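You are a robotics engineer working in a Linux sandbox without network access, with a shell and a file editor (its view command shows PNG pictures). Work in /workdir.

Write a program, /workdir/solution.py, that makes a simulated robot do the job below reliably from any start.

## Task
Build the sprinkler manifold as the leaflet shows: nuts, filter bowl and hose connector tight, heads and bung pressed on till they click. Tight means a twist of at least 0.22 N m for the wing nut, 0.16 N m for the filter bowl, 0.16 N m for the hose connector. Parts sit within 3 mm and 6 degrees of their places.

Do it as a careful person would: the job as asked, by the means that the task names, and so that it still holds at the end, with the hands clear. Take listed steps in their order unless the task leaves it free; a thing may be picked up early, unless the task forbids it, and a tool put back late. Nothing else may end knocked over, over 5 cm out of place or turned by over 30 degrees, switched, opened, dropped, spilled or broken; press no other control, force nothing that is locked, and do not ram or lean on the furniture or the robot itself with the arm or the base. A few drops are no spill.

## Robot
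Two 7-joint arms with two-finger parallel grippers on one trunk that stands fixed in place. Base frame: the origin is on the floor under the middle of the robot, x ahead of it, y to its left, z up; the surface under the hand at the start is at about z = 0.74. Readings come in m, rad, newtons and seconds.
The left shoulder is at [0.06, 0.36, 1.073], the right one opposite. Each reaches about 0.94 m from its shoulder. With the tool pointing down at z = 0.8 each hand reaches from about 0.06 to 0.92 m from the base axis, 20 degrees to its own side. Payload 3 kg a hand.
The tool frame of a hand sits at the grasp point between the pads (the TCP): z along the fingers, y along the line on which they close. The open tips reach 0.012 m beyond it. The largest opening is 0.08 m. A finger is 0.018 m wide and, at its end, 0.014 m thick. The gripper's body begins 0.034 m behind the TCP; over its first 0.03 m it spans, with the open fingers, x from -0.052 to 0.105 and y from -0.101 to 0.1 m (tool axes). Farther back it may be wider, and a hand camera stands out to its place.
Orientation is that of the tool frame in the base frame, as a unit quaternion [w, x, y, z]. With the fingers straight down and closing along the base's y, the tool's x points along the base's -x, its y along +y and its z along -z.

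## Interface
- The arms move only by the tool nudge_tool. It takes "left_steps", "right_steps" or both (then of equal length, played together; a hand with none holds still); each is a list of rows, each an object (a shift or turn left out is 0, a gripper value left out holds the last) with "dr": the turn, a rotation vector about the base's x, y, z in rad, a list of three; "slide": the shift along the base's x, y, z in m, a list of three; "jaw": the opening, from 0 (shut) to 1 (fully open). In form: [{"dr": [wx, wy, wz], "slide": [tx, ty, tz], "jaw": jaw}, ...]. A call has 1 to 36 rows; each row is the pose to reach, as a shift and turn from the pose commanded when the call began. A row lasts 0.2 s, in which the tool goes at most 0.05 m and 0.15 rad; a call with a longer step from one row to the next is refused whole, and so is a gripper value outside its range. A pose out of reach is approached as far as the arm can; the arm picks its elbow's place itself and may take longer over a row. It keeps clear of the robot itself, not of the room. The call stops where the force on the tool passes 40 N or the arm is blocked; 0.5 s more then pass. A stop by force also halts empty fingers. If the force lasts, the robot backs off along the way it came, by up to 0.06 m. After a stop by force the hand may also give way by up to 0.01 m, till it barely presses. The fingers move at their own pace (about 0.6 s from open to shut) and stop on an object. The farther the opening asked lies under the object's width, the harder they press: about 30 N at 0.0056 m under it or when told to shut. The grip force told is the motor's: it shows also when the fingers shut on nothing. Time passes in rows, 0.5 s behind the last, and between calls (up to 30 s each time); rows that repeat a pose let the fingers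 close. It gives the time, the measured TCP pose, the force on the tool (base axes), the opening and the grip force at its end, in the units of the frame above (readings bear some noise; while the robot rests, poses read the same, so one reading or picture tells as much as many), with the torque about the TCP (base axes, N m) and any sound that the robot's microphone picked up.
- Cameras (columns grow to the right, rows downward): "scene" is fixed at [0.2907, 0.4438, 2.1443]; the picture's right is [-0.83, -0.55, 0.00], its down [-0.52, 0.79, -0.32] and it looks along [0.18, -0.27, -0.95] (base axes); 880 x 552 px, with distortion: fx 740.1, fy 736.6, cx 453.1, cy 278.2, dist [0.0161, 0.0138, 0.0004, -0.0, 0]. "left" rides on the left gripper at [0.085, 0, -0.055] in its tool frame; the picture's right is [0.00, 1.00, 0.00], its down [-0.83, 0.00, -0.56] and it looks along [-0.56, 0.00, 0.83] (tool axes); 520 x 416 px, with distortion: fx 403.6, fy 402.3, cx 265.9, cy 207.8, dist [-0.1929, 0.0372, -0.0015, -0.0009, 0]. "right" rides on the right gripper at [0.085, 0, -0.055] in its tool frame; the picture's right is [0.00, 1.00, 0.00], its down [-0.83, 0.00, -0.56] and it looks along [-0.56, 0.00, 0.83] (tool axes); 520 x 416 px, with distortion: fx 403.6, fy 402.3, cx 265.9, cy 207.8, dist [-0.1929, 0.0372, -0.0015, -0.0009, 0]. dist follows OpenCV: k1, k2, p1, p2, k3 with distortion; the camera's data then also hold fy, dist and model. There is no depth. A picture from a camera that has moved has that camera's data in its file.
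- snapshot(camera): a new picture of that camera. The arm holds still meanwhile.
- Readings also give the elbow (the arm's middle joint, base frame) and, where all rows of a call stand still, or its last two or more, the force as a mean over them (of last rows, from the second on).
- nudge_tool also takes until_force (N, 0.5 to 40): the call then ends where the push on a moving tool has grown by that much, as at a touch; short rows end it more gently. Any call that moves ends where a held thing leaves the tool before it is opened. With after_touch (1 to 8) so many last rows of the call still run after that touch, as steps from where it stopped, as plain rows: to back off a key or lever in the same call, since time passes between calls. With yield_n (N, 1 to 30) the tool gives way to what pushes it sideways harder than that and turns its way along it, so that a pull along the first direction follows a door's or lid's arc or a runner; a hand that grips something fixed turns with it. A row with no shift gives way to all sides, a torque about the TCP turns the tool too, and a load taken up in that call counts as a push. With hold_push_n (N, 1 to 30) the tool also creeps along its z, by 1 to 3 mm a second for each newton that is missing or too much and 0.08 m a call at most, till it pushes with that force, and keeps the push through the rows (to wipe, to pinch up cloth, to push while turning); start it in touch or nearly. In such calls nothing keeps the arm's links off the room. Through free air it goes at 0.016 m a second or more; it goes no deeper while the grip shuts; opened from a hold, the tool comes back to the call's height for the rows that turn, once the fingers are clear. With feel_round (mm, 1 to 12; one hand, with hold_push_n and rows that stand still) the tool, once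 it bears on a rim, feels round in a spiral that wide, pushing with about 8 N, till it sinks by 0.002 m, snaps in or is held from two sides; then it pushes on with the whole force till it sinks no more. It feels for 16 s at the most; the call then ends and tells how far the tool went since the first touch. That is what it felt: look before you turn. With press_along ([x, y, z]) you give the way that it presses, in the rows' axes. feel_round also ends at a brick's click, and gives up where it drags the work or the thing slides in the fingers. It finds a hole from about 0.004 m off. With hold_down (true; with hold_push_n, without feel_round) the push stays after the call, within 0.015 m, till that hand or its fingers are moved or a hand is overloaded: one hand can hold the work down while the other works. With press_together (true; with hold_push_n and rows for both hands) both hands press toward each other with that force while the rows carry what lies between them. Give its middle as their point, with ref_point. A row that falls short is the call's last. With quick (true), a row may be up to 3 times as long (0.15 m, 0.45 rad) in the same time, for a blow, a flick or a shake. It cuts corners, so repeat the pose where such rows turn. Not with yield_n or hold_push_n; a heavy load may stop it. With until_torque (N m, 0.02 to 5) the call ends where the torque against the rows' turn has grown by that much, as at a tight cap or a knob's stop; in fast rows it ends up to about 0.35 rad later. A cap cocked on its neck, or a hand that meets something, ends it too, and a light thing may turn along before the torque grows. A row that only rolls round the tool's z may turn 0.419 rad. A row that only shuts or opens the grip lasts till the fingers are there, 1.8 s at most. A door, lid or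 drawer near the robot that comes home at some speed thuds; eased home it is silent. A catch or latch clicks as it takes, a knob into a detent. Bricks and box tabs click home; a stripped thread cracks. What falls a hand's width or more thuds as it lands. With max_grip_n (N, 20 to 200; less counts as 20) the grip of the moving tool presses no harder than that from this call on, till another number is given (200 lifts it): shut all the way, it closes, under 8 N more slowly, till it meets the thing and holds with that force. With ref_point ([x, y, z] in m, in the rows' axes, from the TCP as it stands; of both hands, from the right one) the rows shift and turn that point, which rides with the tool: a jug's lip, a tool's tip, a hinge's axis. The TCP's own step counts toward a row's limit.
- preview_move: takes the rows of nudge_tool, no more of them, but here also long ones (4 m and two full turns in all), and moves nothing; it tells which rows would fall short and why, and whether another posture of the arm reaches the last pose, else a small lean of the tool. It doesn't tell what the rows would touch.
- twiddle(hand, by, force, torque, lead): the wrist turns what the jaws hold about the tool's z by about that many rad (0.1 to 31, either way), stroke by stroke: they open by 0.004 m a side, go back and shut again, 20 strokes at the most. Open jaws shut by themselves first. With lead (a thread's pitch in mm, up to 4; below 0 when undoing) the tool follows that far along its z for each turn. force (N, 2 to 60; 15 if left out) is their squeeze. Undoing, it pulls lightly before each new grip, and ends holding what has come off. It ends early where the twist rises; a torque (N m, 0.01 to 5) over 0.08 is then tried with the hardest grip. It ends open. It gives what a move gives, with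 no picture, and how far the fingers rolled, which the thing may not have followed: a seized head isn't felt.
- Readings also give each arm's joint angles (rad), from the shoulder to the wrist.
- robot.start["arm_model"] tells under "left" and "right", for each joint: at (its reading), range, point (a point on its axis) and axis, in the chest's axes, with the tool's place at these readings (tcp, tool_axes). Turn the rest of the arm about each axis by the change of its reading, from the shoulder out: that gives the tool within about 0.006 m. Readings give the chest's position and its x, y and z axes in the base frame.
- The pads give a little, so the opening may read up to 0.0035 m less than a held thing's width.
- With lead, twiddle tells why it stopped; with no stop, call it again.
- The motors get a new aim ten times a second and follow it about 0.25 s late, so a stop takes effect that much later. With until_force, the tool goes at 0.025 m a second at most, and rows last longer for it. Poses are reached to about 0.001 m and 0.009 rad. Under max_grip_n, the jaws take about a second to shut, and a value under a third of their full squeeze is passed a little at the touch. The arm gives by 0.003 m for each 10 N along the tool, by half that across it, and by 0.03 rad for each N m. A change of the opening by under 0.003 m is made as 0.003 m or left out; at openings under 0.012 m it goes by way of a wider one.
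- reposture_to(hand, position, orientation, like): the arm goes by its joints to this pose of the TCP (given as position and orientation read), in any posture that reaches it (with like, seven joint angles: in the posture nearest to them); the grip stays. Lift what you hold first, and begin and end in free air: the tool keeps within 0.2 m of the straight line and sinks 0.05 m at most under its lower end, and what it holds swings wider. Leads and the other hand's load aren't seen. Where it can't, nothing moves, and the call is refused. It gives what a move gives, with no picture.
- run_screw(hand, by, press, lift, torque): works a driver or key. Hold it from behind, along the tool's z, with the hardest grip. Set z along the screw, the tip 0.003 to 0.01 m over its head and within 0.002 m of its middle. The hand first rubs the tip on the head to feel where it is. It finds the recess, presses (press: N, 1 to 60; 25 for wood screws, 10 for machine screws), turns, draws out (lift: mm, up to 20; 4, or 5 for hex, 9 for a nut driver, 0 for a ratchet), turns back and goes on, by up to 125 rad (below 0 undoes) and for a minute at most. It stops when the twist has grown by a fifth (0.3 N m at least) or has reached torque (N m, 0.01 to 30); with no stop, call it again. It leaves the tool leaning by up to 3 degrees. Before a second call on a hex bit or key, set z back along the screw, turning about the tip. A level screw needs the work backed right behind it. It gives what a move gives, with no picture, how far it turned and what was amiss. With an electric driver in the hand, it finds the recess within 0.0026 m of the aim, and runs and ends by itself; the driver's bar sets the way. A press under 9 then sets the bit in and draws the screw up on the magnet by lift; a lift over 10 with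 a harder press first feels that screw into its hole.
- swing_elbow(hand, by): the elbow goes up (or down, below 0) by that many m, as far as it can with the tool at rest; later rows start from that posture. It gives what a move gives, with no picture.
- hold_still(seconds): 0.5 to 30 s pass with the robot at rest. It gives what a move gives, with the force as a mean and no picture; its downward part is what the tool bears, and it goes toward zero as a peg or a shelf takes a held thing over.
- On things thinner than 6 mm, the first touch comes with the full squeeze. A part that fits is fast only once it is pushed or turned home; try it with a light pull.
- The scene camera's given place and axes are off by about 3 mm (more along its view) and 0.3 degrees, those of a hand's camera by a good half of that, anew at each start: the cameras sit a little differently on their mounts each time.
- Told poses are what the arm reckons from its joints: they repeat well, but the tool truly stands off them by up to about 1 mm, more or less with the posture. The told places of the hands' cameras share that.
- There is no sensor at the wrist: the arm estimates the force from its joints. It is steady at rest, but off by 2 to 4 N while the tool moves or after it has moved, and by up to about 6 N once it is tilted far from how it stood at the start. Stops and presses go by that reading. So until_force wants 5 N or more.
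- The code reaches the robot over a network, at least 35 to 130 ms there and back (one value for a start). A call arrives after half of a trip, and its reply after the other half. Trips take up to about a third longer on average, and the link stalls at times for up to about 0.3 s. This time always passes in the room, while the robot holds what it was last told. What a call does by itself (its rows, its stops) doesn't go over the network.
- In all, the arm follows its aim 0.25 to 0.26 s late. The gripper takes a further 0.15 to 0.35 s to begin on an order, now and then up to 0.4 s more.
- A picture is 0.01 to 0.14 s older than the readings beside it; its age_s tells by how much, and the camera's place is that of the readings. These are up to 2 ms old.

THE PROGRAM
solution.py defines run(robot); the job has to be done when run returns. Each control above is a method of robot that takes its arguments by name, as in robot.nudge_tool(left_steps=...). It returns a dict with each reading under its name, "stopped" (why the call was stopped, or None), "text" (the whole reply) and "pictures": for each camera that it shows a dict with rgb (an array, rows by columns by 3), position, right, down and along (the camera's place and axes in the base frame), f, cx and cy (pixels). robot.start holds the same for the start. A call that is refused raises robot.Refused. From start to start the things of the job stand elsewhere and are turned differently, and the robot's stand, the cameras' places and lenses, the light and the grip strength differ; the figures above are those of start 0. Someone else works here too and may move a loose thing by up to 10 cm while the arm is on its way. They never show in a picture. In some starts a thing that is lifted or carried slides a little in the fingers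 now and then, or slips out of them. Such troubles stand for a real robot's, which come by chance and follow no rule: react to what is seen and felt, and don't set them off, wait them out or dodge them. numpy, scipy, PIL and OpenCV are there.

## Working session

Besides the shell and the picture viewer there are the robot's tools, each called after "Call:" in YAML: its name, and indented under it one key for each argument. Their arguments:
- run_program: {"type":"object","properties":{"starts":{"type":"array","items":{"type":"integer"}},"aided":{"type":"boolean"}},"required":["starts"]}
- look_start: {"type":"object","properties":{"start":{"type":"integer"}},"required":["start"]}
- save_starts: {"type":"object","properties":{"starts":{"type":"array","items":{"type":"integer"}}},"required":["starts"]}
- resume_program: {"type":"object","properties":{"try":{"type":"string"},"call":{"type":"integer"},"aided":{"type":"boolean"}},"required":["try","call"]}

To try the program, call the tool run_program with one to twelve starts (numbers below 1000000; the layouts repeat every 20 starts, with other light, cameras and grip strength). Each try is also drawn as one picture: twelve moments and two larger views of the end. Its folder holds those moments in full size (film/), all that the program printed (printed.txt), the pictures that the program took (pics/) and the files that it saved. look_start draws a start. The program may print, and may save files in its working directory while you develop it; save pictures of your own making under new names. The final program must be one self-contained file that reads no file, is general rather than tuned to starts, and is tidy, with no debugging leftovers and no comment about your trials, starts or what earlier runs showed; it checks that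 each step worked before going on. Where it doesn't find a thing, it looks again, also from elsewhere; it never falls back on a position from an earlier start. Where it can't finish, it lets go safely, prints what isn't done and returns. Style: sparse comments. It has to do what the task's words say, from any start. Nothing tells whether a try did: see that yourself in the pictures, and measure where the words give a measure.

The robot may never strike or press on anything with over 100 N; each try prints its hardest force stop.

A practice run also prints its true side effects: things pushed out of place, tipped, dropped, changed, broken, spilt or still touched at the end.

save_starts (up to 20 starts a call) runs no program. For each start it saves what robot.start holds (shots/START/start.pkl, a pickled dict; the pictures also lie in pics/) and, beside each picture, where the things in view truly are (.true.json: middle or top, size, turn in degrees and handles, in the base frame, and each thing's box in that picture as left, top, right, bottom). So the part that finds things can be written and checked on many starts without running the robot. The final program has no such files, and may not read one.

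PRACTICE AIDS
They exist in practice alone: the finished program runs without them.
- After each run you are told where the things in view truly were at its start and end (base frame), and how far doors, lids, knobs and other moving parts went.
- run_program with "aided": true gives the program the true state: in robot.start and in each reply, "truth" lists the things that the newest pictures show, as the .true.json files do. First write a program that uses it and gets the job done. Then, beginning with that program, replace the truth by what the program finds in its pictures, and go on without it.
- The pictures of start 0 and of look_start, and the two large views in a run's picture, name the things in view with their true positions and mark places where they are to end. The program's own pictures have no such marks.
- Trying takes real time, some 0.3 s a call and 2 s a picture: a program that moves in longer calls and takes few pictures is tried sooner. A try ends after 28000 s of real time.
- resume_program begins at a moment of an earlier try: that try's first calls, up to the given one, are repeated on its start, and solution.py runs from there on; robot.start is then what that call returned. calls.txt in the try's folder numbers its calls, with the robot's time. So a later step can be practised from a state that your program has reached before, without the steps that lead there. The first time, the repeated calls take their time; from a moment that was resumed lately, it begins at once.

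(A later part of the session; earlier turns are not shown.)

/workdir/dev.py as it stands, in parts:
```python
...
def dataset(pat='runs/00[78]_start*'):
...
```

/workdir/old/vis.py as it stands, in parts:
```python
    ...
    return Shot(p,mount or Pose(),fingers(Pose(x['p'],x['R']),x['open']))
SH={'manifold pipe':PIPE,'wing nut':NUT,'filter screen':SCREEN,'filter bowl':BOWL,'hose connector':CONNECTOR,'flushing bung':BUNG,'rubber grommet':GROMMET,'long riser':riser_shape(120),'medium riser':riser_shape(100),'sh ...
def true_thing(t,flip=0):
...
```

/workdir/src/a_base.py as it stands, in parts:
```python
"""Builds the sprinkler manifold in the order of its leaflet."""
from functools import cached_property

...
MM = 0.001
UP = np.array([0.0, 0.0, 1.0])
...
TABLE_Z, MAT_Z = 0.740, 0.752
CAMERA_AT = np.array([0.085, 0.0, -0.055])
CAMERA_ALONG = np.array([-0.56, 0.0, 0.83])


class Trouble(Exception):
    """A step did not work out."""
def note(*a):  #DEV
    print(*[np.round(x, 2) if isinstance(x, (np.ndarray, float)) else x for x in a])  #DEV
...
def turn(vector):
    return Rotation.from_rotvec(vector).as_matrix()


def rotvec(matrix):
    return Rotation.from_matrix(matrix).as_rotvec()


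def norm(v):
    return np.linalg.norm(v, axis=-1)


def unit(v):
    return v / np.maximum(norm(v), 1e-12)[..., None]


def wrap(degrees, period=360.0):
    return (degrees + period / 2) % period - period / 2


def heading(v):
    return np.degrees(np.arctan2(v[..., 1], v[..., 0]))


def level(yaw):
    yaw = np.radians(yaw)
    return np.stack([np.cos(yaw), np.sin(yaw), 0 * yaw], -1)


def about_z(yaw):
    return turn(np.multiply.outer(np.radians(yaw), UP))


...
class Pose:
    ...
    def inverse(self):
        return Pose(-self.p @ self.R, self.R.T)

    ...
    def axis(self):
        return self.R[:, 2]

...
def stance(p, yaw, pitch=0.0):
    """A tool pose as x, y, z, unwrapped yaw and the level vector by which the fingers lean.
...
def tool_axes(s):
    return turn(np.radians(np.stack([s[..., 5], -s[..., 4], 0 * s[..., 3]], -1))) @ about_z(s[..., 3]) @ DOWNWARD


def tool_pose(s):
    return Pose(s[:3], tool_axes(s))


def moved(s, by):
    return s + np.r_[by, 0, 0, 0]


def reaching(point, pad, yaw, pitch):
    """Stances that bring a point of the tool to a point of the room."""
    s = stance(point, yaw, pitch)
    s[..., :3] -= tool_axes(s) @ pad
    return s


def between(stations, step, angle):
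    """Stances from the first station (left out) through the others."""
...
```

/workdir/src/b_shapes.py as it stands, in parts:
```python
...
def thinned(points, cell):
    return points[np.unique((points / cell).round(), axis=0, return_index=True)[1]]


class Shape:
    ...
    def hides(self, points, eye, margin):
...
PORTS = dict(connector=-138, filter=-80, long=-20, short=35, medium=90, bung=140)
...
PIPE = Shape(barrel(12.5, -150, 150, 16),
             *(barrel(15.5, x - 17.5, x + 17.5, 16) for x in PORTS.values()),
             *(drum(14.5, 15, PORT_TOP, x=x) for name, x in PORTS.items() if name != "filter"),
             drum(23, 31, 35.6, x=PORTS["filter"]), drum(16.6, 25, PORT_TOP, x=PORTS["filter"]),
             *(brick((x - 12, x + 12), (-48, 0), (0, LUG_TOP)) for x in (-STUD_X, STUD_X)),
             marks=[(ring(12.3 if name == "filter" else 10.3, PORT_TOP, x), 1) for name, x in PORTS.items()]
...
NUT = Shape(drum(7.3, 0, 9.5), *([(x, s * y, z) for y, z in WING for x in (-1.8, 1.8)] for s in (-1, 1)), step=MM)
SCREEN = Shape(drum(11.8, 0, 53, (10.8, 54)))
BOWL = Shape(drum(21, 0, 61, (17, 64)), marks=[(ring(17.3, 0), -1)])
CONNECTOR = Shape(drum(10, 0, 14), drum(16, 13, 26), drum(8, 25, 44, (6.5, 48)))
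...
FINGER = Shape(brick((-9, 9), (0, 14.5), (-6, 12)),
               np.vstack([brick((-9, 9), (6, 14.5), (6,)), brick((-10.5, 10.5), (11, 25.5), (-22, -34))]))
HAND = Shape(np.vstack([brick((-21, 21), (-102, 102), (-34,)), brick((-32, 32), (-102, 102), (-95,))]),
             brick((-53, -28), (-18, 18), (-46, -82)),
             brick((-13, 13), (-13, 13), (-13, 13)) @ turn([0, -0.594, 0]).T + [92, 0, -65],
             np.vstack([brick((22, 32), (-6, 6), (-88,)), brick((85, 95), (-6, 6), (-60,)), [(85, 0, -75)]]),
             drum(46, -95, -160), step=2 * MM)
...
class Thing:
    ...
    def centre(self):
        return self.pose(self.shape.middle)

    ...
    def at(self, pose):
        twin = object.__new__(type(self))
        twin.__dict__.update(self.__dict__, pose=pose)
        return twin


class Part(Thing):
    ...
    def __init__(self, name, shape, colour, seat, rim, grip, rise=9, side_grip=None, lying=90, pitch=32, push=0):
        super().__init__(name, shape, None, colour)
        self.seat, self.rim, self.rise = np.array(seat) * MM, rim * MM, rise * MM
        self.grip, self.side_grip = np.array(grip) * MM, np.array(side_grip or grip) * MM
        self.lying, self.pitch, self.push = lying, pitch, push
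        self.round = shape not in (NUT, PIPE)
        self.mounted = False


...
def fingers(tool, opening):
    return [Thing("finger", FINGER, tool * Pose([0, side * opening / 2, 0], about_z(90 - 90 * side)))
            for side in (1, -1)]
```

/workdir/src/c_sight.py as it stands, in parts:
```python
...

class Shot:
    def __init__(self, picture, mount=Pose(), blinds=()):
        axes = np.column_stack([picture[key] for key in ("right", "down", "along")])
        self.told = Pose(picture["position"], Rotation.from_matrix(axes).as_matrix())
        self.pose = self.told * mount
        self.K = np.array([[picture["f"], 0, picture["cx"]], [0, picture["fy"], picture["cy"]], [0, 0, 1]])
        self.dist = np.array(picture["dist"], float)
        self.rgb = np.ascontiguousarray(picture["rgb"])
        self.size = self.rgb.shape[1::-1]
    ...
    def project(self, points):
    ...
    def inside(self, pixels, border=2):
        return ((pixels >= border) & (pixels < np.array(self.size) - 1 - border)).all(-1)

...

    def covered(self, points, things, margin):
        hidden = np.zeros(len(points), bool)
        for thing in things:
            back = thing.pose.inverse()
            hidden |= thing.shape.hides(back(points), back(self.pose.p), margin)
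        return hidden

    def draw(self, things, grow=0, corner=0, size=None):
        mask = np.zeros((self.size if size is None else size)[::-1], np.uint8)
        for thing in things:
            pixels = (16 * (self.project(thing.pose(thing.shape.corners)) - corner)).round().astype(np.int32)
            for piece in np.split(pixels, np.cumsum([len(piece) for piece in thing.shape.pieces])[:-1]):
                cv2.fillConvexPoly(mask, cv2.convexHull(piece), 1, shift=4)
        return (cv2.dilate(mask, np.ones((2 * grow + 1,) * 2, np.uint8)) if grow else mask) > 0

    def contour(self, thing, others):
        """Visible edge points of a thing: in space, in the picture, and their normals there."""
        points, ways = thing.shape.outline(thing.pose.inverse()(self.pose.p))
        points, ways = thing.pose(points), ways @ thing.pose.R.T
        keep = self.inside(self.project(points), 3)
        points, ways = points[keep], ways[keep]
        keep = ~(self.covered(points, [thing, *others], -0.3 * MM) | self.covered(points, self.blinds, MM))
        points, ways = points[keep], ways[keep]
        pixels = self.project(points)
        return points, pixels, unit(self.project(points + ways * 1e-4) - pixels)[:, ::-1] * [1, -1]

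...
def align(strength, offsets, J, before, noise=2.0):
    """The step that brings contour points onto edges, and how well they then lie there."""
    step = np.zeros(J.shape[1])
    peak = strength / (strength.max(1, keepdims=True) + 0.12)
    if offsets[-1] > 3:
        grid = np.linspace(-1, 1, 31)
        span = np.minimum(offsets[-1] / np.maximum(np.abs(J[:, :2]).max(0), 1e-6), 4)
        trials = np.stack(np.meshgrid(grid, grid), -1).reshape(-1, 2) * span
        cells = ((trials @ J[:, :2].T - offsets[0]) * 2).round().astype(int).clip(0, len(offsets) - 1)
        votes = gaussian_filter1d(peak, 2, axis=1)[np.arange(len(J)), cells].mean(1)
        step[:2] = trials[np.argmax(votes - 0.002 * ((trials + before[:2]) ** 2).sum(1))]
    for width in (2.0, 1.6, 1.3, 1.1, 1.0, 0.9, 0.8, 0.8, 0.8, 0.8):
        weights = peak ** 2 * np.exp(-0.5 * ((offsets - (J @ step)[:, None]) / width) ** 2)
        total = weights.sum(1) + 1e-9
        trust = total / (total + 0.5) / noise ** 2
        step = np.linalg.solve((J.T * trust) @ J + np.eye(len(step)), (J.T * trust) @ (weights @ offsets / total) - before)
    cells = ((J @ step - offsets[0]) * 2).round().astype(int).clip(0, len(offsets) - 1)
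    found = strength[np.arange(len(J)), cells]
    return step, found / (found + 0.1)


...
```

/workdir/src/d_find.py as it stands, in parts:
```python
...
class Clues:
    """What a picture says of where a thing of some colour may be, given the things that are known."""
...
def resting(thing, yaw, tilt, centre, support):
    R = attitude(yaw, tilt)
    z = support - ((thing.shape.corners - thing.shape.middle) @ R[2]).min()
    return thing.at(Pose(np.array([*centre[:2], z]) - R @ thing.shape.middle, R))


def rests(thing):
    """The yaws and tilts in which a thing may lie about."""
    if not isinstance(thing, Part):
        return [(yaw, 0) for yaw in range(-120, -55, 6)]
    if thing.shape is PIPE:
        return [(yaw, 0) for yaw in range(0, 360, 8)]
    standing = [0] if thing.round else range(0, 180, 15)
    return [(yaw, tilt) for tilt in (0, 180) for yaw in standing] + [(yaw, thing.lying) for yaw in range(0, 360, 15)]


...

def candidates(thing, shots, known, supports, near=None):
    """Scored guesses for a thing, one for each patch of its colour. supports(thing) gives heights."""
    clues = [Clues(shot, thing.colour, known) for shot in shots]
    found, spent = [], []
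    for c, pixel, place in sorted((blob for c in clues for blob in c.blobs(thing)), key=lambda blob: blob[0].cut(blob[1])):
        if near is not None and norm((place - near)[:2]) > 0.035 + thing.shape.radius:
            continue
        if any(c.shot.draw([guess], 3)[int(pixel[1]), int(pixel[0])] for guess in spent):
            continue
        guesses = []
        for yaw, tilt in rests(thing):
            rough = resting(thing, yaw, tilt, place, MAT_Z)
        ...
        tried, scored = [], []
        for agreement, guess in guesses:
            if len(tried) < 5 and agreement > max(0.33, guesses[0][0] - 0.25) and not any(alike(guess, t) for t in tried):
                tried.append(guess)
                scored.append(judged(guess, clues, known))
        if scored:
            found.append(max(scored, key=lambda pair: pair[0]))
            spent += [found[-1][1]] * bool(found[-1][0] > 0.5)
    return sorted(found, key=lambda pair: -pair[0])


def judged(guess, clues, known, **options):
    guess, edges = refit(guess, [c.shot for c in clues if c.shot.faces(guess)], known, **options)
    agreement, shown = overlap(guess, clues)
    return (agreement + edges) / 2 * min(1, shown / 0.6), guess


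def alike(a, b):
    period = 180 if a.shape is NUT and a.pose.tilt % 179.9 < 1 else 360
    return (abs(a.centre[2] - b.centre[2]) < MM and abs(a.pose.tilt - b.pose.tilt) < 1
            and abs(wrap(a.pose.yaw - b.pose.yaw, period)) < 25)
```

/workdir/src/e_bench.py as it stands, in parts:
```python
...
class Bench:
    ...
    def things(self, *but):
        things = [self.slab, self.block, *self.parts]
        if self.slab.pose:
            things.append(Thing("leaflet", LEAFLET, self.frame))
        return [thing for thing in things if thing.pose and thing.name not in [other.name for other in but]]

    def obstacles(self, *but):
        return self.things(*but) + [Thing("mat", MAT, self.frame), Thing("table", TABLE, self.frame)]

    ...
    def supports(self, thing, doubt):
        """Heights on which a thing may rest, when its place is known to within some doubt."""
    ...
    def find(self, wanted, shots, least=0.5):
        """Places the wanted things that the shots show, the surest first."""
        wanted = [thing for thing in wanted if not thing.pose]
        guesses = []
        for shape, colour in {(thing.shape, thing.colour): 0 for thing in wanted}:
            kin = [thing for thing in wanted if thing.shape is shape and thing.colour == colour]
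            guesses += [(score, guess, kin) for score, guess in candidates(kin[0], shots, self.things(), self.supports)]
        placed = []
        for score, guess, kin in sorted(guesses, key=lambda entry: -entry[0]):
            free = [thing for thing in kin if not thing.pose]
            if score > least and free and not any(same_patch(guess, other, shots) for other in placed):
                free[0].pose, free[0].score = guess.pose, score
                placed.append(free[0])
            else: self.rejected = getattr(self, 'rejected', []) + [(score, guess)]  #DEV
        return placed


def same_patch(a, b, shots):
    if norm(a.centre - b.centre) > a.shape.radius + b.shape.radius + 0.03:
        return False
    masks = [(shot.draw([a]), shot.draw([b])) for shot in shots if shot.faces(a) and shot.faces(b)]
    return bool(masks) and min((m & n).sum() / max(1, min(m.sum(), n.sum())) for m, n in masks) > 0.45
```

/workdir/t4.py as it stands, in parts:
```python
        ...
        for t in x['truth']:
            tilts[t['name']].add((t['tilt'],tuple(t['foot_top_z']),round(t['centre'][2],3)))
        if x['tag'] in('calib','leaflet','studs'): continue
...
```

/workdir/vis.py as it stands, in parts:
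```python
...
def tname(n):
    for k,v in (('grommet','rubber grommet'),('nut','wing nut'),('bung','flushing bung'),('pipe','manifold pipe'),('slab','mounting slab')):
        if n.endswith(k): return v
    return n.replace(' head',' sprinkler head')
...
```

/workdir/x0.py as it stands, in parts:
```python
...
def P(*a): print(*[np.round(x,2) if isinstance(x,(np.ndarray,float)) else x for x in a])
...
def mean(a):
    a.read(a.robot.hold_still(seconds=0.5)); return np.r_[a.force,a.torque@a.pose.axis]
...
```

```bash
cd /workdir && cat > src/f_room.py <<'EOF'
# ---------------------------------------------------------------- room for the hand

class Relief:
    """Heights of things round a place, widened by each of some margins (mm)."""

    def __init__(self, things, centre, half=0.2, cell=MM, margins=(1, 2, 3, 5, 8)):
        self.origin, self.cell = np.array(centre[:2]) - half, cell
        count = int(2 * half / cell)
        top = np.zeros((count, count), np.float32)
        for thing in things:
            for piece, planes in zip(thing.shape.pieces, thing.shape.planes):
                cells = (thing.pose(piece)[:, :2] - self.origin) / cell
                (i, j), (k, m) = np.clip([cells.min(0) - 1, cells.max(0) + 2], 0, count).astype(int)
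                xy = np.stack(np.mgrid[i:k, j:m], -1) * cell + self.origin
                normals = planes[:, :3] @ thing.pose.R.T
                side = xy @ normals[:, :2].T + planes[:, 3] - normals @ thing.pose.p - norm(normals[:, :2]) * cell / 2
                rise = np.where(np.abs(normals[:, 2]) < 1e-6, 1e-6, normals[:, 2])
                upper, lower = (-side / rise)[..., rise > 0].min(-1), (-side / rise)[..., rise < 0].max(-1)
                upper = np.minimum(upper, thing.pose(piece)[:, 2].max())
                top[i:k, j:m] = np.maximum(top[i:k, j:m], np.where(upper >= lower, upper, 0))
        self.tops = {}
        for margin in margins:
            width = 2 * round(margin * MM / cell) + 1
            self.tops[margin] = cv2.dilate(top, cv2.getStructuringElement(cv2.MORPH_ELLIPSE, (width, width)))

    def gaps(self, points, margin):
        cells = ((points[..., :2] - self.origin) / self.cell + 0.5).astype(int).clip(0, len(self.tops[margin]) - 1)
        return (points[..., 2] - self.tops[margin][cells[..., 0], cells[..., 1]]).min(-1)

    def room(self, points, rise):
        """For each cloud of points the widest margin it keeps sideways; rise is the share kept below."""
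        room, left = np.zeros(len(points)), np.arange(len(points))
        for margin in self.tops:
            left = left[self.gaps(points[left], margin) > (0.6 + rise * margin) * MM]
            room[left] = margin
        return room


def overall_relief(things):
    return Relief(things, (0.7, 0), 0.8, 4 * MM, (12, 32, 64))


def placed(points, stances):
    axes = tool_axes(stances).transpose(0, 2, 1).astype(np.float32)
    return points.astype(np.float32) @ axes + stances[:, None, :3].astype(np.float32)


def finger_skin(opening):
    return np.vstack([finger.pose(FINGER.skin) for finger in fingers(Pose(), opening)])


def pad_point(pitch, rise):
    """The middle of a pad at a height over its lowest corner, in the tool frame."""
    sin, cos = np.sin(np.radians(abs(pitch))) + 1e-6, np.cos(np.radians(pitch))
    rise = min(rise / MM, 9 * (sin + cos)) + 0.01
    inset = (min(18, rise / sin) + max(0, (rise - 18 * cos) / sin)) / 2
    return np.array([np.copysign(9 - inset, pitch) if inset < 9 else 0, 0, 12 - (rise - inset * sin) / cos]) * MM


EOF
cat > src/g_arm.py <<'EOF'
# ---------------------------------------------------------------- arms

def stance_of(pose, near_yaw):
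    lean = unit(pose.axis[:2]) * np.degrees(np.arccos(np.clip(-pose.R[2, 2], -1, 1)))
    upright = turn(np.radians([-lean[1], lean[0], 0])) @ pose.R
    return np.array([*pose.p, near_yaw + wrap(heading(upright[:, 1]) - 90 - near_yaw), *lean])


class Arm:
    def __init__(self, robot, side):
        self.robot, self.side = robot, side
        self.sign = 1 if side == "left" else -1
        model = robot.start["arm_model"][side]
        chest = Pose(robot.start["chest position"], np.array(robot.start["chest axes"]).T)
        self.q0, self.limits = np.array(model["at"]), np.array(model["range"])
        self.points, self.axes = chest(model["point"]), unit(np.array(model["axis"]) @ chest.R.T)
        self.home = chest * Pose(model["tcp"], np.array(model["tool_axes"]).T)
        self.shoulder = self.points[0]
        self.mount = Pose()
        self.part = self.hold = None
        self.touching = self.parked = False
        self.read(robot.start)
        self.at, self.doubt = stance_of(self.pose, 0), 1.0

    def read(self, reply):
        w, x, y, z = reply[self.side + "_orientation"]
        self.pose = Pose(reply[self.side + "_position"], Rotation.from_quat([x, y, z, w]).as_matrix())
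        self.opening = reply[self.side + "_opening"]
        self.force = np.array(reply[self.side + "_force"])
        self.torque = np.array(reply[self.side + "_ft_torque"])
        self.elbow = np.array(reply[self.side + "_elbow"])
        self.stopped = reply["stopped"] or ""
        self.snapped = any(sound in str(reply.get("heard", "")) for sound in ("snap", "click"))
        self.reply = reply  #DEV
        if reply.get("heard"): note("   heard", reply["heard"], reply["t"])  #DEV

    @property
    def load(self):
        return [self.part.at(self.pose * self.hold)] if self.part else []

    def bearing(self, p):
        return heading(np.asarray(p) - self.shoulder)

    def yaws(self, p, step, through=0.0):
        """The yaws within the wrist's range at a place."""
        middle = self.bearing(p) - 45 * self.sign
        yaws = through + step * np.arange(-720 // step, 720 // step)
        return yaws[np.abs(yaws - middle) < 165]

    def forward(self, q):
        n = len(q)
        R, t = np.tile(np.eye(3), (n, 1, 1)), np.zeros((n, 3))
        points, axes = np.zeros((n, 7, 3)), np.zeros((n, 7, 3))
        for j in range(7):
            points[:, j], axes[:, j] = R @ self.points[j] + t, R @ self.axes[j]
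            R = R @ turn(np.outer(q[:, j] - self.q0[j], self.axes[j]))
            t = points[:, j] - R @ self.points[j]
        return R @ self.home.p + t, R @ self.home.R, points, axes

    def postures(self, stances):
        """How strained the elbow-up posture is for each stance (over 1: unusable), and points in the wrist."""
        p, goal = stances[:, :3], tool_axes(stances)
        swing = self.bearing(p - 0.2 * goal[:, :, 2])
        q = np.tile([0.0, 0.5, 0.0, 1.7, 0.0, 0.9, 0.0], (len(p), 1))
        q[:, 0] = np.radians(swing) * self.axes[0, 2]
        q[:, 6] = np.radians(stances[:, 3] - swing) * np.sign(self.axes[6, 2])
        ease = np.array([1, 1, 0.15, 1, 1, 1, 1])
        for _ in range(20):
            tcp, R, points, axes = self.forward(q)
            error = np.hstack([p - tcp, 0.2 * rotvec(goal @ R.transpose(0, 2, 1))])
            J = np.concatenate([np.cross(axes, tcp[:, None] - points), 0.2 * axes], 2) * ease[:, None]
            step = (J @ np.linalg.solve(J.transpose(0, 2, 1) @ J + 2e-4 * np.eye(6), error[..., None]))[..., 0] * ease
            q += step / np.maximum(1, np.abs(step).max(1, keepdims=True) / 0.4)
            q[:, 3] = np.maximum(q[:, 3], 0.55)
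        margin = np.minimum(q - self.limits[:, 0], self.limits[:, 1] - q).min(1)
        strain = np.max([norm(error) / MM, (0.5 - margin) / 0.36, (1.0 - q[:, 3]) / 0.3,
                         (0.75 - q[:, 5]) / 0.4, (np.abs(q[:, 4]) - 1.0) / 0.6], axis=0)
        wrist = points[:, 5]
        self.q = q  #DEV
        return strain, np.stack([p - 0.2 * goal[:, :, 2], wrist + 0.05 * axes[:, 5], wrist - 0.05 * axes[:, 5],
                                 0.7 * wrist + 0.3 * points[:, 3]], 1)

    def send(self, path, jaw=None, **options):
        """Rows count from the commanded pose, which is tracked here and corrected by the readings."""
        turns = rotvec(tool_axes(path) @ tool_axes(self.at).T)
        rows = [{"slide": (s[:3] - self.at[:3]).tolist(), "dr": dr.tolist()} for s, dr in zip(path, turns)]
        if jaw is not None:
            rows[0]["jaw"] = float(np.clip(jaw / 0.08, 0, 1))
        self.parked = False
        self.read(self.robot.nudge_tool(**{self.side + "_steps": rows}, **options))
        nearest = path[np.argmin(np.abs(wrap(path[:, 3] - stance_of(self.pose, 0)[3])) + 0.001 * -np.arange(len(path)))]
        measured = stance_of(self.pose, nearest[3])
        error = measured - path[-1]
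        if not self.stopped and (norm(error[:3]) > 0.012 or norm(error[3:]) > 4):
            self.stopped = "it fell short"
        if self.stopped or "hold_push_n" in options:
            self.at, self.doubt = measured, 1.0
        else:
            share = 0 if self.touching else self.doubt / (self.doubt + 1)
            self.at, self.doubt = path[-1] + share * error, self.doubt * (1 - share) + 0.03
        if "left the tool" in self.stopped and self.part:
            raise Trouble(f"the {self.part.name} slipped out of the hand")

    def move(self, *stations, jaw=None, step=0.03, angle=7.5, **options):
        """Goes through the stations; returns whether a touch or a twist that was asked for stopped it."""
        path = between([self.at, *stations], step, angle)
        for first in range(0, len(path), 36):
            self.send(path[first:first + 36], jaw, **options)
            if "asked" in self.stopped:
                return True
            if self.stopped:
                raise Trouble(f"the {self.side} arm was stopped: {self.stopped}")
        return False

    def rise(self, by, **options):
        return self.move(moved(self.at, by * UP), **options)

    def roll(self, yaw):
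        self.move(np.r_[self.at[:3], yaw, self.at[4:]], angle=20)

    def jaws(self, opening, **options):
        self.send(self.at[None], opening, **options)

    def let_go(self, opening):
        self.part = self.hold = None
        self.jaws(opening)
        self.touching = False


EOF
cat > src/h_plan.py <<'EOF'
# ---------------------------------------------------------------- planning

@dataclass
class Grasp:
    arm: Arm
    stance: np.ndarray
    hold: Pose
    point: np.ndarray
    width: float
    merit: float

    @property
    def upright_pitch(self):
        return np.degrees(np.arctan2(-self.hold.axis[0], -self.hold.axis[2]))


@dataclass
class Move:
    grasp: Grasp
    place: np.ndarray
    merit: float
    final: bool = False


class Planner:
    """Chooses hands and stances for one part among the things that stand about."""

    def __init__(self, bench, arms, part, *absent):
        self.bench, self.arms, self.part = bench, arms, part
        self.things = bench.obstacles(part, *absent)
        self.overall = overall_relief(self.things)
        self.reliefs = {}

    def relief(self, point):
        key = tuple(np.round(point[:2] / 0.06))
        if key not in self.reliefs:
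            self.reliefs[key] = Relief(self.things, np.array(key) * 0.06, 0.22)
        return self.reliefs[key]

    def merits(self, arm, stances, opening):
        """Higher with more room, less lean and less strain; minus infinity where a stance will not do."""
        merits = np.full(len(stances), -np.inf)
        relief = self.relief(stances[0])
        left = np.flatnonzero(norm(stances[:, :3] - 0.2 * tool_axes(stances)[:, :, 2] - arm.shoulder) < 0.83)
        room = np.full(len(left), 8.0)
        for cloud, rise in ((finger_skin(opening), 0), (HAND.skin, 0.4)):
            if len(left):
                room = np.minimum(room, relief.room(placed(cloud, stances[left]), rise))
                left, room = left[room > 0], room[room > 0]
        if len(left):
            strain, wrist = arm.postures(stances[left])
            clear = (self.overall.gaps(wrist, 32) > 0.06) & (self.overall.gaps(wrist, 64) > 0.035)
            askew = np.abs(stances[left, 3] - arm.bearing(stances[0, :3]))
            merit = 5 - 5 / room - norm(stances[left, 4:]) / 25 - strain - askew / 250
            merits[left] = np.where(clear & (strain < 1), merit, -np.inf)
        return merits

    def best(self, arm, groups, opening):
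        """The best stance of each group, with its merit."""
        merits = np.split(self.merits(arm, np.vstack(groups), opening), np.cumsum([len(g) for g in groups])[:-1])
        return [(m.max(), group[m.argmax()]) for group, m in zip(groups, merits)]

    def grasps(self, pose, arms=None):
        part = self.part.at(pose)
        lying = 1 < pose.tilt < 179
        height, width = part.side_grip if lying else part.grip
        point = part.handle([0, 0, height])
        contact = pose(point)
        rise = min(9 * MM if pose.tilt > 1 else part.rise, contact[2] - part.bottom - 1.4 * MM)
        pitches = (0, 10, 20, 30, 35, 38, 41, 45, 50, -10, -20, -30, -38, -42, -45, -48, -51, -55)
        found = []
        for arm in arms or self.arms:
            yaws = arm.yaws(contact, 15 if part.round and not lying else 180, (pose * part.handle).yaw)
            groups = [reaching(contact, pad_point(pitch, rise), yaws, pitch) for pitch in pitches]
            if pose.tilt > 1 and lying:
                groups = [s[None] for group in groups for s in group]
            found += [Grasp(arm, s, tool_pose(s).inverse() * pose, point, width, merit)
                      for merit, s in self.best(arm, groups, width + 9 * MM) if np.isfinite(merit)]
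        return found

    def placings(self, grasps, contact, pitches, yaw=None, final=False):
        """The best way to bring a held part's grip point to contact(grasp, pitch), or None."""
        moves = []
        for arm in self.arms:
            pairs = [(g, pitch) for g in grasps if g.arm is arm for pitch in pitches(g) if -60 < pitch < 56]
            groups = []
            for g, pitch in pairs:
                point = contact(g, pitch)
                through = 0 if yaw is None else yaw - (tool_pose(stance(point, 0, pitch)) * g.hold).yaw
                groups.append(reaching(point, g.hold(g.point), arm.yaws(point, 15 if yaw is None else 360, through), pitch))
            pairs, groups = [pair for pair, s in zip(pairs, groups) if len(s)], [s for s in groups if len(s)]
            if groups:
                moves += [Move(g, s, merit + g.merit, final) for (g, _), (merit, s)
                          in zip(pairs, self.best(arm, groups, pairs[0][0].width + 6 * MM)) if np.isfinite(merit)]
        return max(moves, key=lambda move: move.merit, default=None)

    def mounting(self, grasps):
        goal = self.bench.goal(self.part)
        return self.placings([g for g in grasps if abs(g.upright_pitch) <= self.part.pitch],
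                             lambda g, _: goal(g.point), lambda g: [g.upright_pitch],
                             goal.yaw if self.part.shape is PIPE else None, True)

    def setting_down(self, grasps, spot, tilt, yaw=None):
        def contact(g, pitch):
            up = (tool_axes(stance(spot, 0, pitch)) @ g.hold.R)[2]
            return np.array([*spot[:2], MAT_Z - ((self.part.shape.corners - g.point) @ up).min()])

        move = self.placings(grasps, contact, lambda g: {g.upright_pitch + tilt, g.upright_pitch - tilt}, yaw)
        if move:
            body = landing(move)(self.part.shape.skin) + 2 * MM * UP
            if self.relief(spot).gaps(body, 8) > 0:
                return move

    def spots(self, toward):
        """Free places on the mat, the handiest first."""
        frame = self.bench.frame
        spots = [(u, v, 0) for u in np.arange(-0.36, 0.37, 0.06) for v in (-0.125, -0.152, -0.175)]
        spots += [(side * u, v, 0) for side in (-1, 1) for u in (0.26, 0.36) for v in (-0.06, 0.02, 0.1)]
        spots = frame(spots)
        free = [self.overall.gaps(spots[:, None] + MM * UP, margin) > 0 for margin in (32, 64)]
        edge = frame.inverse()(spots)[:, 1] < -0.16
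        cost = norm((spots - toward)[:, :2]) + 0.1 * ~free[1] + 0.1 * edge
        return spots[[k for k in np.argsort(cost) if free[0][k]]]

    def next_move(self, pose, depth=0):
        """Mounts the part if one grasp will do; otherwise sets it down so that it gets closer to that."""
        part, grasps = self.part, self.grasps(pose)
        direct = self.mounting(grasps)
        if direct or not grasps or depth > 2 or (depth and pose.tilt < 1):
            return direct
        goal = self.bench.goal(part)
        if part.shape is PIPE:
            aims = [(0, goal.yaw)]
        else:
            aims = [(0, None)] * bool(pose.tilt < 179)
            toward_robot = self.bench.frame.yaw - 90
            if pose.tilt > 1 and not (depth and pose.tilt < 179):
                aims += [(90 if pose.tilt > 179 else part.lying, toward_robot + by) for by in (0, 40, -40, 90, -90)]
        spots = self.spots((pose.p + 2 * goal.p) * [1, 0.6, 1] / 3 - [0.1, 0, 0])
        for tilt, yaw in aims:
            moves = []
            for spot in spots[:24 if tilt == 0 else 8]:
                move = self.setting_down(grasps, spot, tilt, yaw)
                if move:
                    moves.append(move)
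                if len(moves) > 3 and max(move.merit for move in moves) > 2.5:
                    break
            for move in sorted(moves, key=lambda move: -move.merit)[:4]:
                after = part.at(landing(move))
                if self.next_move(resting(after, after.pose.yaw, tilt and part.lying, after.centre, MAT_Z).pose, depth + 1):
                    return move

    def clearing(self, away_from):
        """Moves the part out of the way as it is."""
        grasps = self.grasps(self.part.pose)
        for spot in self.spots(self.part.centre) if grasps else ():
            if min(norm((spot - place)[:2]) for place in away_from) > 0.15:
                move = self.setting_down(grasps, spot, self.part.pose.tilt)
                if move:
                    return move

    def stroke(self, options, opening, wanted):
        """The best range of yaws for turning: options give the arm and a function from yaws to stances."""
        found = []
        for arm, stances in options:
            yaws = arm.yaws(stances(np.zeros(1))[0, :3], 5)
            merits = self.merits(arm, stances(yaws), opening)
            for first in np.flatnonzero(np.isfinite(merits)):
                worst = np.minimum.accumulate(merits[first:])
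                span = yaws[first:] - yaws[first]
                worth = np.where((span >= wanted[0]) & (span <= wanted[1]), worst + 1.5 * np.log(span + 1), -np.inf)
                found.append((worth.max(), arm, stances, yaws[first + worth.argmax()], yaws[first]))
        best = max(found, key=lambda entry: entry[0], default=(-np.inf,))
        return best[1:] if np.isfinite(best[0]) else None

    def gripping_stroke(self):
        part = self.part
        height, width, rise = (np.array([20, 31, 4.5]) * MM) if part.shape is CONNECTOR else (*part.grip, part.rise)
        contact = self.bench.goal(part)([0, 0, height])
        options = [(arm, partial(reaching, contact, pad_point(pitch, rise), pitch=pitch))
                   for arm in self.arms for pitch in (0, 10, 20, 30, 40, -10, -20, -30, -40)]
        stroke = self.stroke(options, width + 7 * MM, (25, 150))
        return stroke and (*stroke, width)

    def fork_stroke(self):
        """Turning a wing nut between the finger tips, which lean in under the pipe's ports."""
        contact = self.bench.goal(self.part)([0, 0, FORK_HEIGHT + 3 * MM])

        def stances(yaws, lean):
            s = stance(contact, yaws)
            s[:, 4:] = lean * level(self.bench.pipe.pose.yaw + 90)[:2]
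            s[:, :3] -= tool_axes(s) @ [0, 0, 9 * MM]
            return s

        return self.stroke([(arm, partial(stances, lean=lean)) for arm in self.arms for lean in (0, 6, 12, 16)],
                           FORK_GAP, (210, 210))

    def pressing(self):
        top = self.bench.goal(self.part)([0, 0, self.part.shape.height])
        found = [(*self.best(arm, [reaching(top, pad_point(pitch, 0), arm.yaws(top, 15), pitch)], 0)[0], arm)
                 for arm in self.arms for pitch in (0, 12, 24, 36, -12, -24, -36)]
        merit, s, arm = max(found, key=lambda entry: entry[0])
        return (arm, s) if np.isfinite(merit) else None


def landing(move):
    return tool_pose(move.place) * move.grasp.hold


def bulk(opening, *more):
    return thinned(np.vstack([HAND.skin, finger_skin(opening), *more]), 10 * MM)


def route(arm, goal, things, opening):
    """Stations to a goal: straight up, across just over what stands about, and straight down."""
    relief = overall_relief(things)
    cloud = np.vstack([bulk(arm.opening), bulk(opening), *(arm.hold(part.shape.skin) for part in arm.load)])
    clearance = 0.018 if arm.part else 0.035
    start = arm.at
    middle = (start + goal) / 2 * [1, 1, 1, 1, 0, 0]
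    hub = np.r_[arm.shoulder[:2] + 0.62 * level(arm.bearing(middle[:3]))[:2], middle[2:]]
    early, late = np.r_[start[:3], goal[3:]], np.r_[goal[:3], start[3:]]
    options = []
    for via in ([], [middle], [late], [early], [start * [1, 1, 1, 1, 0, 0], goal * [1, 1, 1, 1, 0, 0]], [hub]):
        path = np.vstack([start, between([start, *via, goal], 0.02 if arm.part else 0.035, 7.4)])
        need = path[:, 2] - relief.gaps(placed(cloud, path), 12) + clearance
        wrist = arm.postures(path)[1]
        need = np.maximum(need, path[:, 2] + np.maximum(0.07 - relief.gaps(wrist, 32), 0.045 - relief.gaps(wrist, 64)))
        need[[0, -1]] = np.maximum(need[[0, -1]], path[[0, -1], 2])
        steps = np.arange(len(path))
        path[:, 2] = (need - 0.02 * np.maximum(np.abs(steps[:, None] - steps) - 2, 0)).max(1)
        strain = np.minimum(arm.postures(path)[0], 3)
        options.append((np.maximum(strain - max(1, strain[0], strain[-1]), 0).sum(), path))
        if options[-1][0] == 0:
            break
    path = min(options, key=lambda option: option[0])[1]
    return [path[0], *path, path[-1], goal]


def viewpoint(arms, thing, things, yaws, distances=(0.19, 0.23, 0.28, 0.34, 0.42)):
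    """The arm and stance that show a thing best from about one of the yaws."""
    relief, cloud = overall_relief([thing, *things]), bulk(0.08)
    distance, yaw, pitch = (a.ravel() for a in np.meshgrid(distances, yaws, (-12, 0, 12, 24, 36)))
    stances = stance(thing.centre, yaw, pitch)
    axes = tool_axes(stances)
    stances[:, :3] -= axes @ CAMERA_AT + distance[:, None] * (axes @ CAMERA_ALONG)
    cost = distance * 12 + np.abs(pitch + 6) / 25 + np.abs(yaw - yaws[0]) / 90
    cost[relief.gaps(placed(cloud, stances), 12) < 0.03] = np.inf
    sample = thing.pose(thinned(thing.shape.skin, thing.shape.radius / 2))
    near = [other for other in things if norm(other.centre - thing.centre) < 0.12 + other.shape.radius]
    options = []
    for arm in arms:
        strain, wrist = arm.postures(stances)
        total = np.where((strain < 1) & (relief.gaps(wrist, 64) > 0.06), cost + strain + 0.5 * arm.parked, np.inf)
        for k in np.argsort(total)[:25]:
            hidden = covered(sample, tool_pose(stances[k])(CAMERA_AT), near, -MM).mean()
            options.append((total[k] + 5 * hidden, arm, stances[k]))
    total, arm, s = min(options, key=lambda option: option[0])
    return (arm, s) if np.isfinite(total) else None


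EOF
./py - <<'EOF'
def sub(p,a,b,n=1):
    s=open(p).read(); assert a in s,(p,a); open(p,'w').write(s.replace(a,b))
sub('src/a_base.py','from functools import cached_property','from dataclasses import dataclass\nfrom functools import cached_property, partial')
sub('src/a_base.py','CAMERA_ALONG = np.array([-0.56, 0.0, 0.83])\n','CAMERA_ALONG = np.array([-0.56, 0.0, 0.83])\nFORK_GAP, FORK_HEIGHT = 8 * MM, 11.5 * MM\n')
sub('src/b_shapes.py','''        self.mounted = False
''','''        self.handle = Pose([PORTS["long"] * MM, 0, 0], about_z(90)) if shape is PIPE else Pose()
        self.mounted = False
''')
sub('src/c_sight.py','''    def covered(self, points, things, margin):
        hidden = np.zeros(len(points), bool)
        for thing in things:
            back = thing.pose.inverse()
            hidden |= thing.shape.hides(back(points), back(self.pose.p), margin)
        return hidden

''','')
sub('src/c_sight.py','''        keep = ~(self.covered(points, [thing, *others], -0.3 * MM) | self.covered(points, self.blinds, MM))
''','''        keep = self.clear(points, [thing, *others])
''')
sub('src/c_sight.py','''    def draw(self''','''    def clear(self, points, things):
        return ~(covered(points, self.pose.p, things, -0.3 * MM) | covered(points, self.pose.p, self.blinds, MM))

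    def shows(self, thing, others):
        """The share of a thing's visible surface that has its colour, and the share of its front that is visible."""
        points = thing.pose(thing.shape.skin)
        points = points[~covered(points, self.pose.p, [thing], -0.3 * MM)]
        pixels = self.project(points)
        keep = self.inside(pixels) & self.clear(points, others)
        columns, rows = pixels[keep].round().astype(int).T
        return self.colours[thing.colour][rows, columns].sum() / max(1, keep.sum()), keep.mean()

    def draw(self''')
sub('src/c_sight.py','''class Shot:''','''def covered(points, eye, things, margin):
    hidden = np.zeros(len(points), bool)
    for thing in things:
        back = thing.pose.inverse()
        hidden |= thing.shape.hides(back(points), back(eye), margin)
    return hidden


class Shot:''')
sub('src/d_find.py','range(-120, -55, 6)','range(-118, -60, 4)')
sub('src/d_find.py','range(0, 360, 8)','range(0, 360, 5)')
sub('src/d_find.py','''    return [(yaw, tilt) for tilt in (0, 180) for yaw in standing] + [(yaw, thing.lying) for yaw in range(0, 360, 15)]
''','''    ends = (0,) if thing.shape is SCREEN or thing.name.endswith("riser") else (0, 180)
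    return [(yaw, tilt) for tilt in ends for yaw in standing] + [(yaw, thing.lying) for yaw in range(0, 360, 15)]
''')
sub('src/d_find.py','abs(wrap(a.pose.yaw - b.pose.yaw, period)) < 25)','abs(wrap(a.pose.yaw - b.pose.yaw, period)) < np.degrees(0.011 / a.shape.radius))')
sub('src/e_bench.py','''        wanted = [thing for thing in wanted if not thing.pose]
        guesses = []
        for shape, colour in {(thing.shape, thing.colour): 0 for thing in wanted}:
            kin = [thing for thing in wanted if thing.shape is shape and thing.colour == colour]
            guesses += [(score, guess, kin) for score, guess in candidates(kin[0], shots, self.things(), self.supports)]
        placed = []
        for score, guess, kin in sorted(guesses, key=lambda entry: -entry[0]):
            free = [thing for thing in kin if not thing.pose]
            if score > least and free and not any(same_patch(guess, other, shots) for other in placed):
                free[0].pose, free[0].score = guess.pose, score
                placed.append(free[0])
            else: self.rejected = getattr(self, 'rejected', []) + [(score, guess)]  #DEV
        return placed
''','''        for bar in (0.7, 0.62, least):
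            missing = [thing for thing in wanted if not thing.pose]
            guesses, taken = [], []
            for shape, colour in dict.fromkeys((thing.shape, thing.colour) for thing in missing):
                kin = [thing for thing in missing if thing.shape is shape and thing.colour == colour]
                guesses += [(score, guess, kin) for score, guess in self.guesses(kin[0], shots)]
            for score, guess, kin in sorted(guesses, key=lambda entry: -entry[0]):
                free = [thing for thing in kin if not thing.pose]
                if score > (bar if taken else least) and free and not any(same_patch(guess, t, shots) for t in taken):
                    free[0].pose = guess.pose
                    free[0].score = score  #DEV
                    taken.append(free[0])
            if not taken:
                break

    def guesses(self, thing, shots, near=None):
        known = self.things(thing)
        clues = [Clues(shot, thing.colour, known) for shot in shots]
        found = candidates(thing, clues, known, self.supports, near)
        if thing.name.endswith("riser") and self.block.pose:
            for hole in self.block.pose([(x, 0, 6 * MM) for x in (-0.06, 0, 0.06)]):
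                if near is None or norm((hole - near)[:2]) < 0.03:
                    found.append(judged(thing.at(Pose(hole)), clues, known))
        return sorted(found, key=lambda pair: -pair[0])
''')
sub('src/d_find.py','''def candidates(thing, shots, known, supports, near=None):
    """Scored guesses for a thing, one for each patch of its colour. supports(thing) gives heights."""
    clues = [Clues(shot, thing.colour, known) for shot in shots]
''','''def candidates(thing, clues, known, supports, near):
    """Scored guesses for a thing, one for each patch of its colour."""
''')
sub('src/d_find.py','    return sorted(found, key=lambda pair: -pair[0])\n','    return found\n')
EOF
./py t5.py 20,21,22,24,25,27 > v/o1.txt 2>&1 & ./py t5.py 29,31,32,35,37,38 > v/o2.txt 2>&1; wait; cat v/o1.txt v/o2.txt
```

```text
20 slab 0.69 [ 4.32 -3.42  0.  ] -2.43 pipe 0.62 [-1.78 -2.58  0.  ] 0.63 6.6
    20s ['block 0.87 [296.  35.]'] []
21 slab 0.82 [-0.07 -1.2   0.  ] 0.23 pipe 0.68 [-0.56 -0.76  0.  ] 0.27 6.78
    18s ['block 0.83 [295.  36.]'] []
22 slab 0.82 [ 0.92 -1.37  0.  ] -0.34 pipe 0.67 [ 0.82 -0.68  0.  ] -0.43 8.7
    15s ['block 0.84 [296.  33.]'] []
24 slab 0.82 [2.59 0.29 0.  ] -0.05 pipe 0.73 [ 1.13 -0.2   0.  ] 0.03 4.7
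    19s ['block 0.87 [295.  36.]'] []
25 slab 0.73 [ 2.81 -2.01  0.  ] 1.36 pipe 0.68 [-0.45 -2.97  0.  ] 0.3 9.52
    22s ['block 0.83 [295.  35.]'] []
27 slab 0.78 [-2.99 -2.64  0.  ] 0.19 pipe 0.7 [-3.38 -2.15  0.  ] 0.16 9.18
    22s ['block 0.85 [294.  35.]'] []
29 slab 0.83 [ 2.85 -1.78 -0.  ] -0.12 pipe 0.68 [ 1.36 -1.61  0.  ] -0.22 7.03
    18s ['block 0.88 [296.  34.]'] []
31 slab 0.72 [ 4.02 -3.24  0.  ] -1.11 pipe 0.72 [ 0.5  -4.15  0.  ] -0.09 7.3
    18s ['block 0.88 [297.  34.]', 'right wing nut 0.65 e0.6 tilt 89/90', 'red head 0.84 e2.5 tilt 0/0'] []
32 slab 0.8 [-1.26 -2.03  0.  ] -0.09 pipe 0.67 [-2.49 -1.    0.  ] 0.01 6.49
    15s ['block 0.82 [295.  34.]'] []
35 slab 0.8 [ 2.25 -3.18  0.  ] 0.09 pipe 0.6 [ 0.01 -0.51  0.  ] -0.06 6.73
    17s ['block 0.87 [296.  35.]'] []
37 slab 0.81 [-0.58 -0.07 -0.  ] -0.16 pipe 0.71 [-1.52  0.82  0.  ] -0.07 4.54
    19s ['block 0.87 [295.  35.]', 'red head 0.81 e12.8 tilt 0/0'] []
38 slab 0.71 [ 3.38 -3.31  0.  ] -1.18 pipe 0.63 [ 2.03 -1.45  0.  ] -0.62 7.52
    20s ['block 0.87 [296.  34.]'] []
```

```bash
cd /workdir && ./py - <<'EOF'
def sub(p,a,b,n=1):
    s=open(p).read(); assert a in s,(p,a); open(p,'w').write(s.replace(a,b))
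sub('src/c_sight.py','''        grid = np.linspace(-1, 1, 31)
        span = np.minimum(offsets[-1] / np.maximum(np.abs(J[:, :2]).max(0), 1e-6), 4)
        trials = np.stack(np.meshgrid(grid, grid), -1).reshape(-1, 2) * span
        cells = ((trials @ J[:, :2].T - offsets[0]) * 2).round().astype(int).clip(0, len(offsets) - 1)
        votes = gaussian_filter1d(peak, 2, axis=1)[np.arange(len(J)), cells].mean(1)
        step[:2] = trials[np.argmax(votes - 0.002 * ((trials + before[:2]) ** 2).sum(1))]
''','''        n, some = min(3, len(step)), np.arange(0, len(J), len(J) // 200 + 1)
        span = np.minimum(offsets[-1] / np.maximum(np.abs(J[:, :n]).max(0), 1e-6), 4)
        grids = [np.linspace(-1, 1, count) for count in (21, 21, 11)[:n]]
        trials = np.stack(np.meshgrid(*grids), -1).reshape(-1, n) * span
        cells = ((trials @ J[some, :n].T - offsets[0]) * 2).round().astype(int).clip(0, len(offsets) - 1)
        votes = gaussian_filter1d(peak, 2, axis=1)[some, cells].mean(1)
        step[:n] = trials[np.argmax(votes - 0.002 * ((trials + before[:n]) ** 2).sum(1))]
''')
EOF
cat > t6.py <<'EOF'
from vis import *
import sys
D=dataset()
class Rb: pass
def layout(n):
    rb=Rb(); rb.start=pickle.load(open('shots/%d/start.pkl'%n,'rb'))
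    T=list(D[n+20]['T']) if n+20 in D else []
    for f in glob.glob('shots/%d/pics/*.true.json'%n):
        for t in json.load(open(f))['things']:
            if not any(k['name']==t['name'] and norm(np.array(k['centre'])-t['centre'])<0.012 for k in T): T.append(t)
    B=Bench(); by=lambda n:[t for t in T if t['name']==n]
    if by('mounting slab'): t=by('mounting slab')[0]; c=np.array(t['centre']); yaw=t['yaw']
    else:
        r=(by('long riser')+by('medium riser'))[0]; yaw=r['yaw']; c=np.array(r['centre'])-(0.295 if r['name'][0]=='l' else 0.235)*level(yaw)-0.035*level(yaw+90)
    yaw=wrap(yaw+90,180)-90
    B.frame=B.slab.pose=Pose([*c[:2],MAT_Z],about_z(yaw)); B.block.pose=B.frame*Pose([0.295,0.035,0])
    used=[]
    for p in B.parts:
        c=[t for t in by(tname(p.name)) if not any(t is u for u in used)]
        if not c: continue
        t=c[0]; used.append(t); yw=t['yaw']
        if p.shape is NUT: yw-=90
        tilt=t['tilt'] if t['tilt'] in(0,180) else p.lying
        sup=t['foot_top_z'][0] if tilt in(0,180) else (MAT_Z if abs(B.frame.inverse()(t['centre'])[0])<0.455 else TABLE_Z)
        p.pose=resting(p,yw,tilt,np.array(t['centre']),sup).pose
    if not B.pipe.pose: B.pipe.pose=B.frame*Pose([0,-0.15,0])
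    return B,[Arm(rb,s) for s in('left','right')]
def d(s): return '%d/%d'%(s[3],np.sign(s[4:]@level(s[3])[:2])*round(norm(s[4:])))
if __name__=='__main__':
  for n in [int(a) for a in sys.argv[1].split(',')]:
    B,A=layout(n); t0=time.time(); out=[]
    for p in B.parts:
        o=p.name.replace("riser's ",'')+':'
        if p.pose:
            for k in range(4):
                m=Planner(B,A,p).next_move(p.pose)
                if not m: o+=' NONE'; break
                bad=m.merit<3 or not m.final or norm(m.place[4:])>21
                if bad or k: o+=' %s %s>%s m%.1f'%(m.grasp.arm.side[0],d(m.grasp.stance),d(m.place),m.merit)
                if m.final: break
                a=p.at(landing(m)); p.pose=resting(a,a.pose.yaw,0 if a.pose.tilt<10 else p.lying,a.centre,MAT_Z).pose; o+=' @%d,%d'%tuple(B.frame.inverse()(p.centre)[:2]*1000)
        p.pose=B.goal(p); P=Planner(B,A,p)
        if p.shape is NUT: r=P.fork_stroke(); o+=' FORK '+(str((r[0].side[0],r[1].keywords['lean'],int(r[2]))) if r else 'NONE')
        if p.shape in(BOWL,CONNECTOR): r=P.gripping_stroke(); o+=' TURN '+(str((r[0].side[0],r[1].keywords['pitch'],int(r[2]),int(r[3]))) if r else 'NONE')
        if p.push and not P.pressing(): o+=' NOPRESS'
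        if not o.endswith(':'): out.append(o)
    print(n,np.round(B.frame.p[:2],2),'%.0fs'%(time.time()-t0),' | '.join(out),flush=True)
EOF
./py t6.py 3,0,9 > v/o1.txt 2>&1 & ./py t6.py 17,12,5 > v/o2.txt 2>&1; wait; cat v/o1.txt v/o2.txt
```

```text
3 [ 0.65 -0.01] 34s left wing nut: r 101/10>175/10 m7.2 @-120,-147 r -5/30>165/-60 m2.7 @-120,-152 r -15/0>0/0 m7.6 FORK NONE | right wing nut: l -201/30>-150/-60 m3.2 @60,-174 l 29/0>-15/0 m7.2 FORK NONE | filter bowl: l 42/-10>-5/-10 m7.5 @-60,-111 r 175/-42>120/48 m3.1 @0,-151 r 44/0>30/0 m8.1 TURN ('r', 0, 110, -40) | hose connector: l 47/-55>-120/35 m4.6 @-120,-152 r 45/0>45/0 m8.5 TURN ('r', 0, 110, 50)
0 [ 0.68 -0.  ] 24s left wing nut: NONE FORK NONE | right wing nut: r 37/38>105/-52 m3.5 @-60,-151 r 105/0>0/0 m7.4 FORK NONE | filter bowl: l 1/-10>-6/-10 m7.8 @-60,-111 r -6/30>90/-60 m3.9 @0,-151 r 44/0>30/0 m8.2 TURN ('r', 0, 110, -40) | hose connector: l 78/-55>-105/35 m4.5 @-180,-125 r 45/0>45/0 m7.9 TURN ('l', 10, -55, -135) | short riser: r 50/0>214/0 m6.7 @-10,-139 l -146/-42>-120/55 m3.7
9 [ 0.77 -0.01] 22s left wing nut: NONE FORK NONE | right wing nut: l -113/-45>15/45 m1.6 @180,-125 r 15/0>0/0 m8.1 FORK NONE | filter bowl: l 27/-55>-105/35 m4.7 @-60,-152 l -30/0>-15/0 m8.4 TURN ('l', 0, 55, -95) | bung: l -102/30>-30/30 m5.3 | hose connector: l -62/38>15/-52 m4.6 @-180,-152 l -15/0>-45/0 m8.0 TURN ('l', 10, -45, -130) | long grommet: NONE | red head: NONE
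17 [ 0.82 -0.08] 28s pipe: l -5/0>-5/0 m8.5 @81,-164 l -5/30>-5/30 m4.8 | left wing nut: l 25/30>-150/-60 m2.8 @-59,-175 r 30/0>0/0 m7.4 FORK NONE | right wing nut: l -147/30>-150/-60 m3.6 @0,-175 r 30/0>0/0 m7.9 FORK NONE | filter bowl: l 7/10>-185/10 m7.3 @-120,-139 r -5/38>-60/-52 m3.7 @-60,-152 l -104/20>-15/20 m6.7 TURN ('r', 20, 65, -15) | hose connector: l -45/0>-185/0 m7.9 @-120,-129 r -5/41>105/-49 m3.8 @-60,-152 l 45/10>-45/10 m6.9 TURN ('l', 20, -45, -80)
12 [ 0.79 -0.01] 28s left wing nut: l -32/30>-135/-60 m3.0 @-120,-175 l 45/0>0/0 m5.9 FORK NONE | right wing nut: l 102/0>1/0 m7.1 @-120,-147 r 1/41>105/-49 m3.7 @0,-152 r 105/0>0/0 m8.2 FORK NONE | filter bowl: l -127/-48>-105/42 m4.1 @-120,-152 l -30/0>-15/0 m8.1 TURN ('l', 0, 55, -95) | bung: l 5/0>-30/0 m8.7 @0,-125 r 30/0>15/0 m8.7 | hose connector: l -5/0>-179/0 m7.8 @-120,-129 r 1/41>120/-49 m3.8 @-60,-151 l -30/0>-45/0 m8.4 TURN ('l', 10, -45, -130)
5 [ 0.7  -0.02] 37s left wing nut: l -48/30>-143/30 m4.8 @-123,-148 l -143/-51>-75/39 m3.2 @-360,99 l -75/0>0/0 m7.3 FORK NONE | right wing nut: r 76/10>217/10 m7.0 @-63,-148 l -143/-48>-15/42 m3.1 @240,-152 l -15/0>0/0 m8.1 FORK NONE | filter bowl: NONE TURN ('l', 0, 50, -100) | hose connector: l -181/35>15/-55 m4.2 @-180,-152 l -15/0>-60/0 m7.7 TURN ('l', 10, -55, -135) | red head: r 169/20>105/-55 m4.2 @60,-152 l -45/0>-30/0 m8.4
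```

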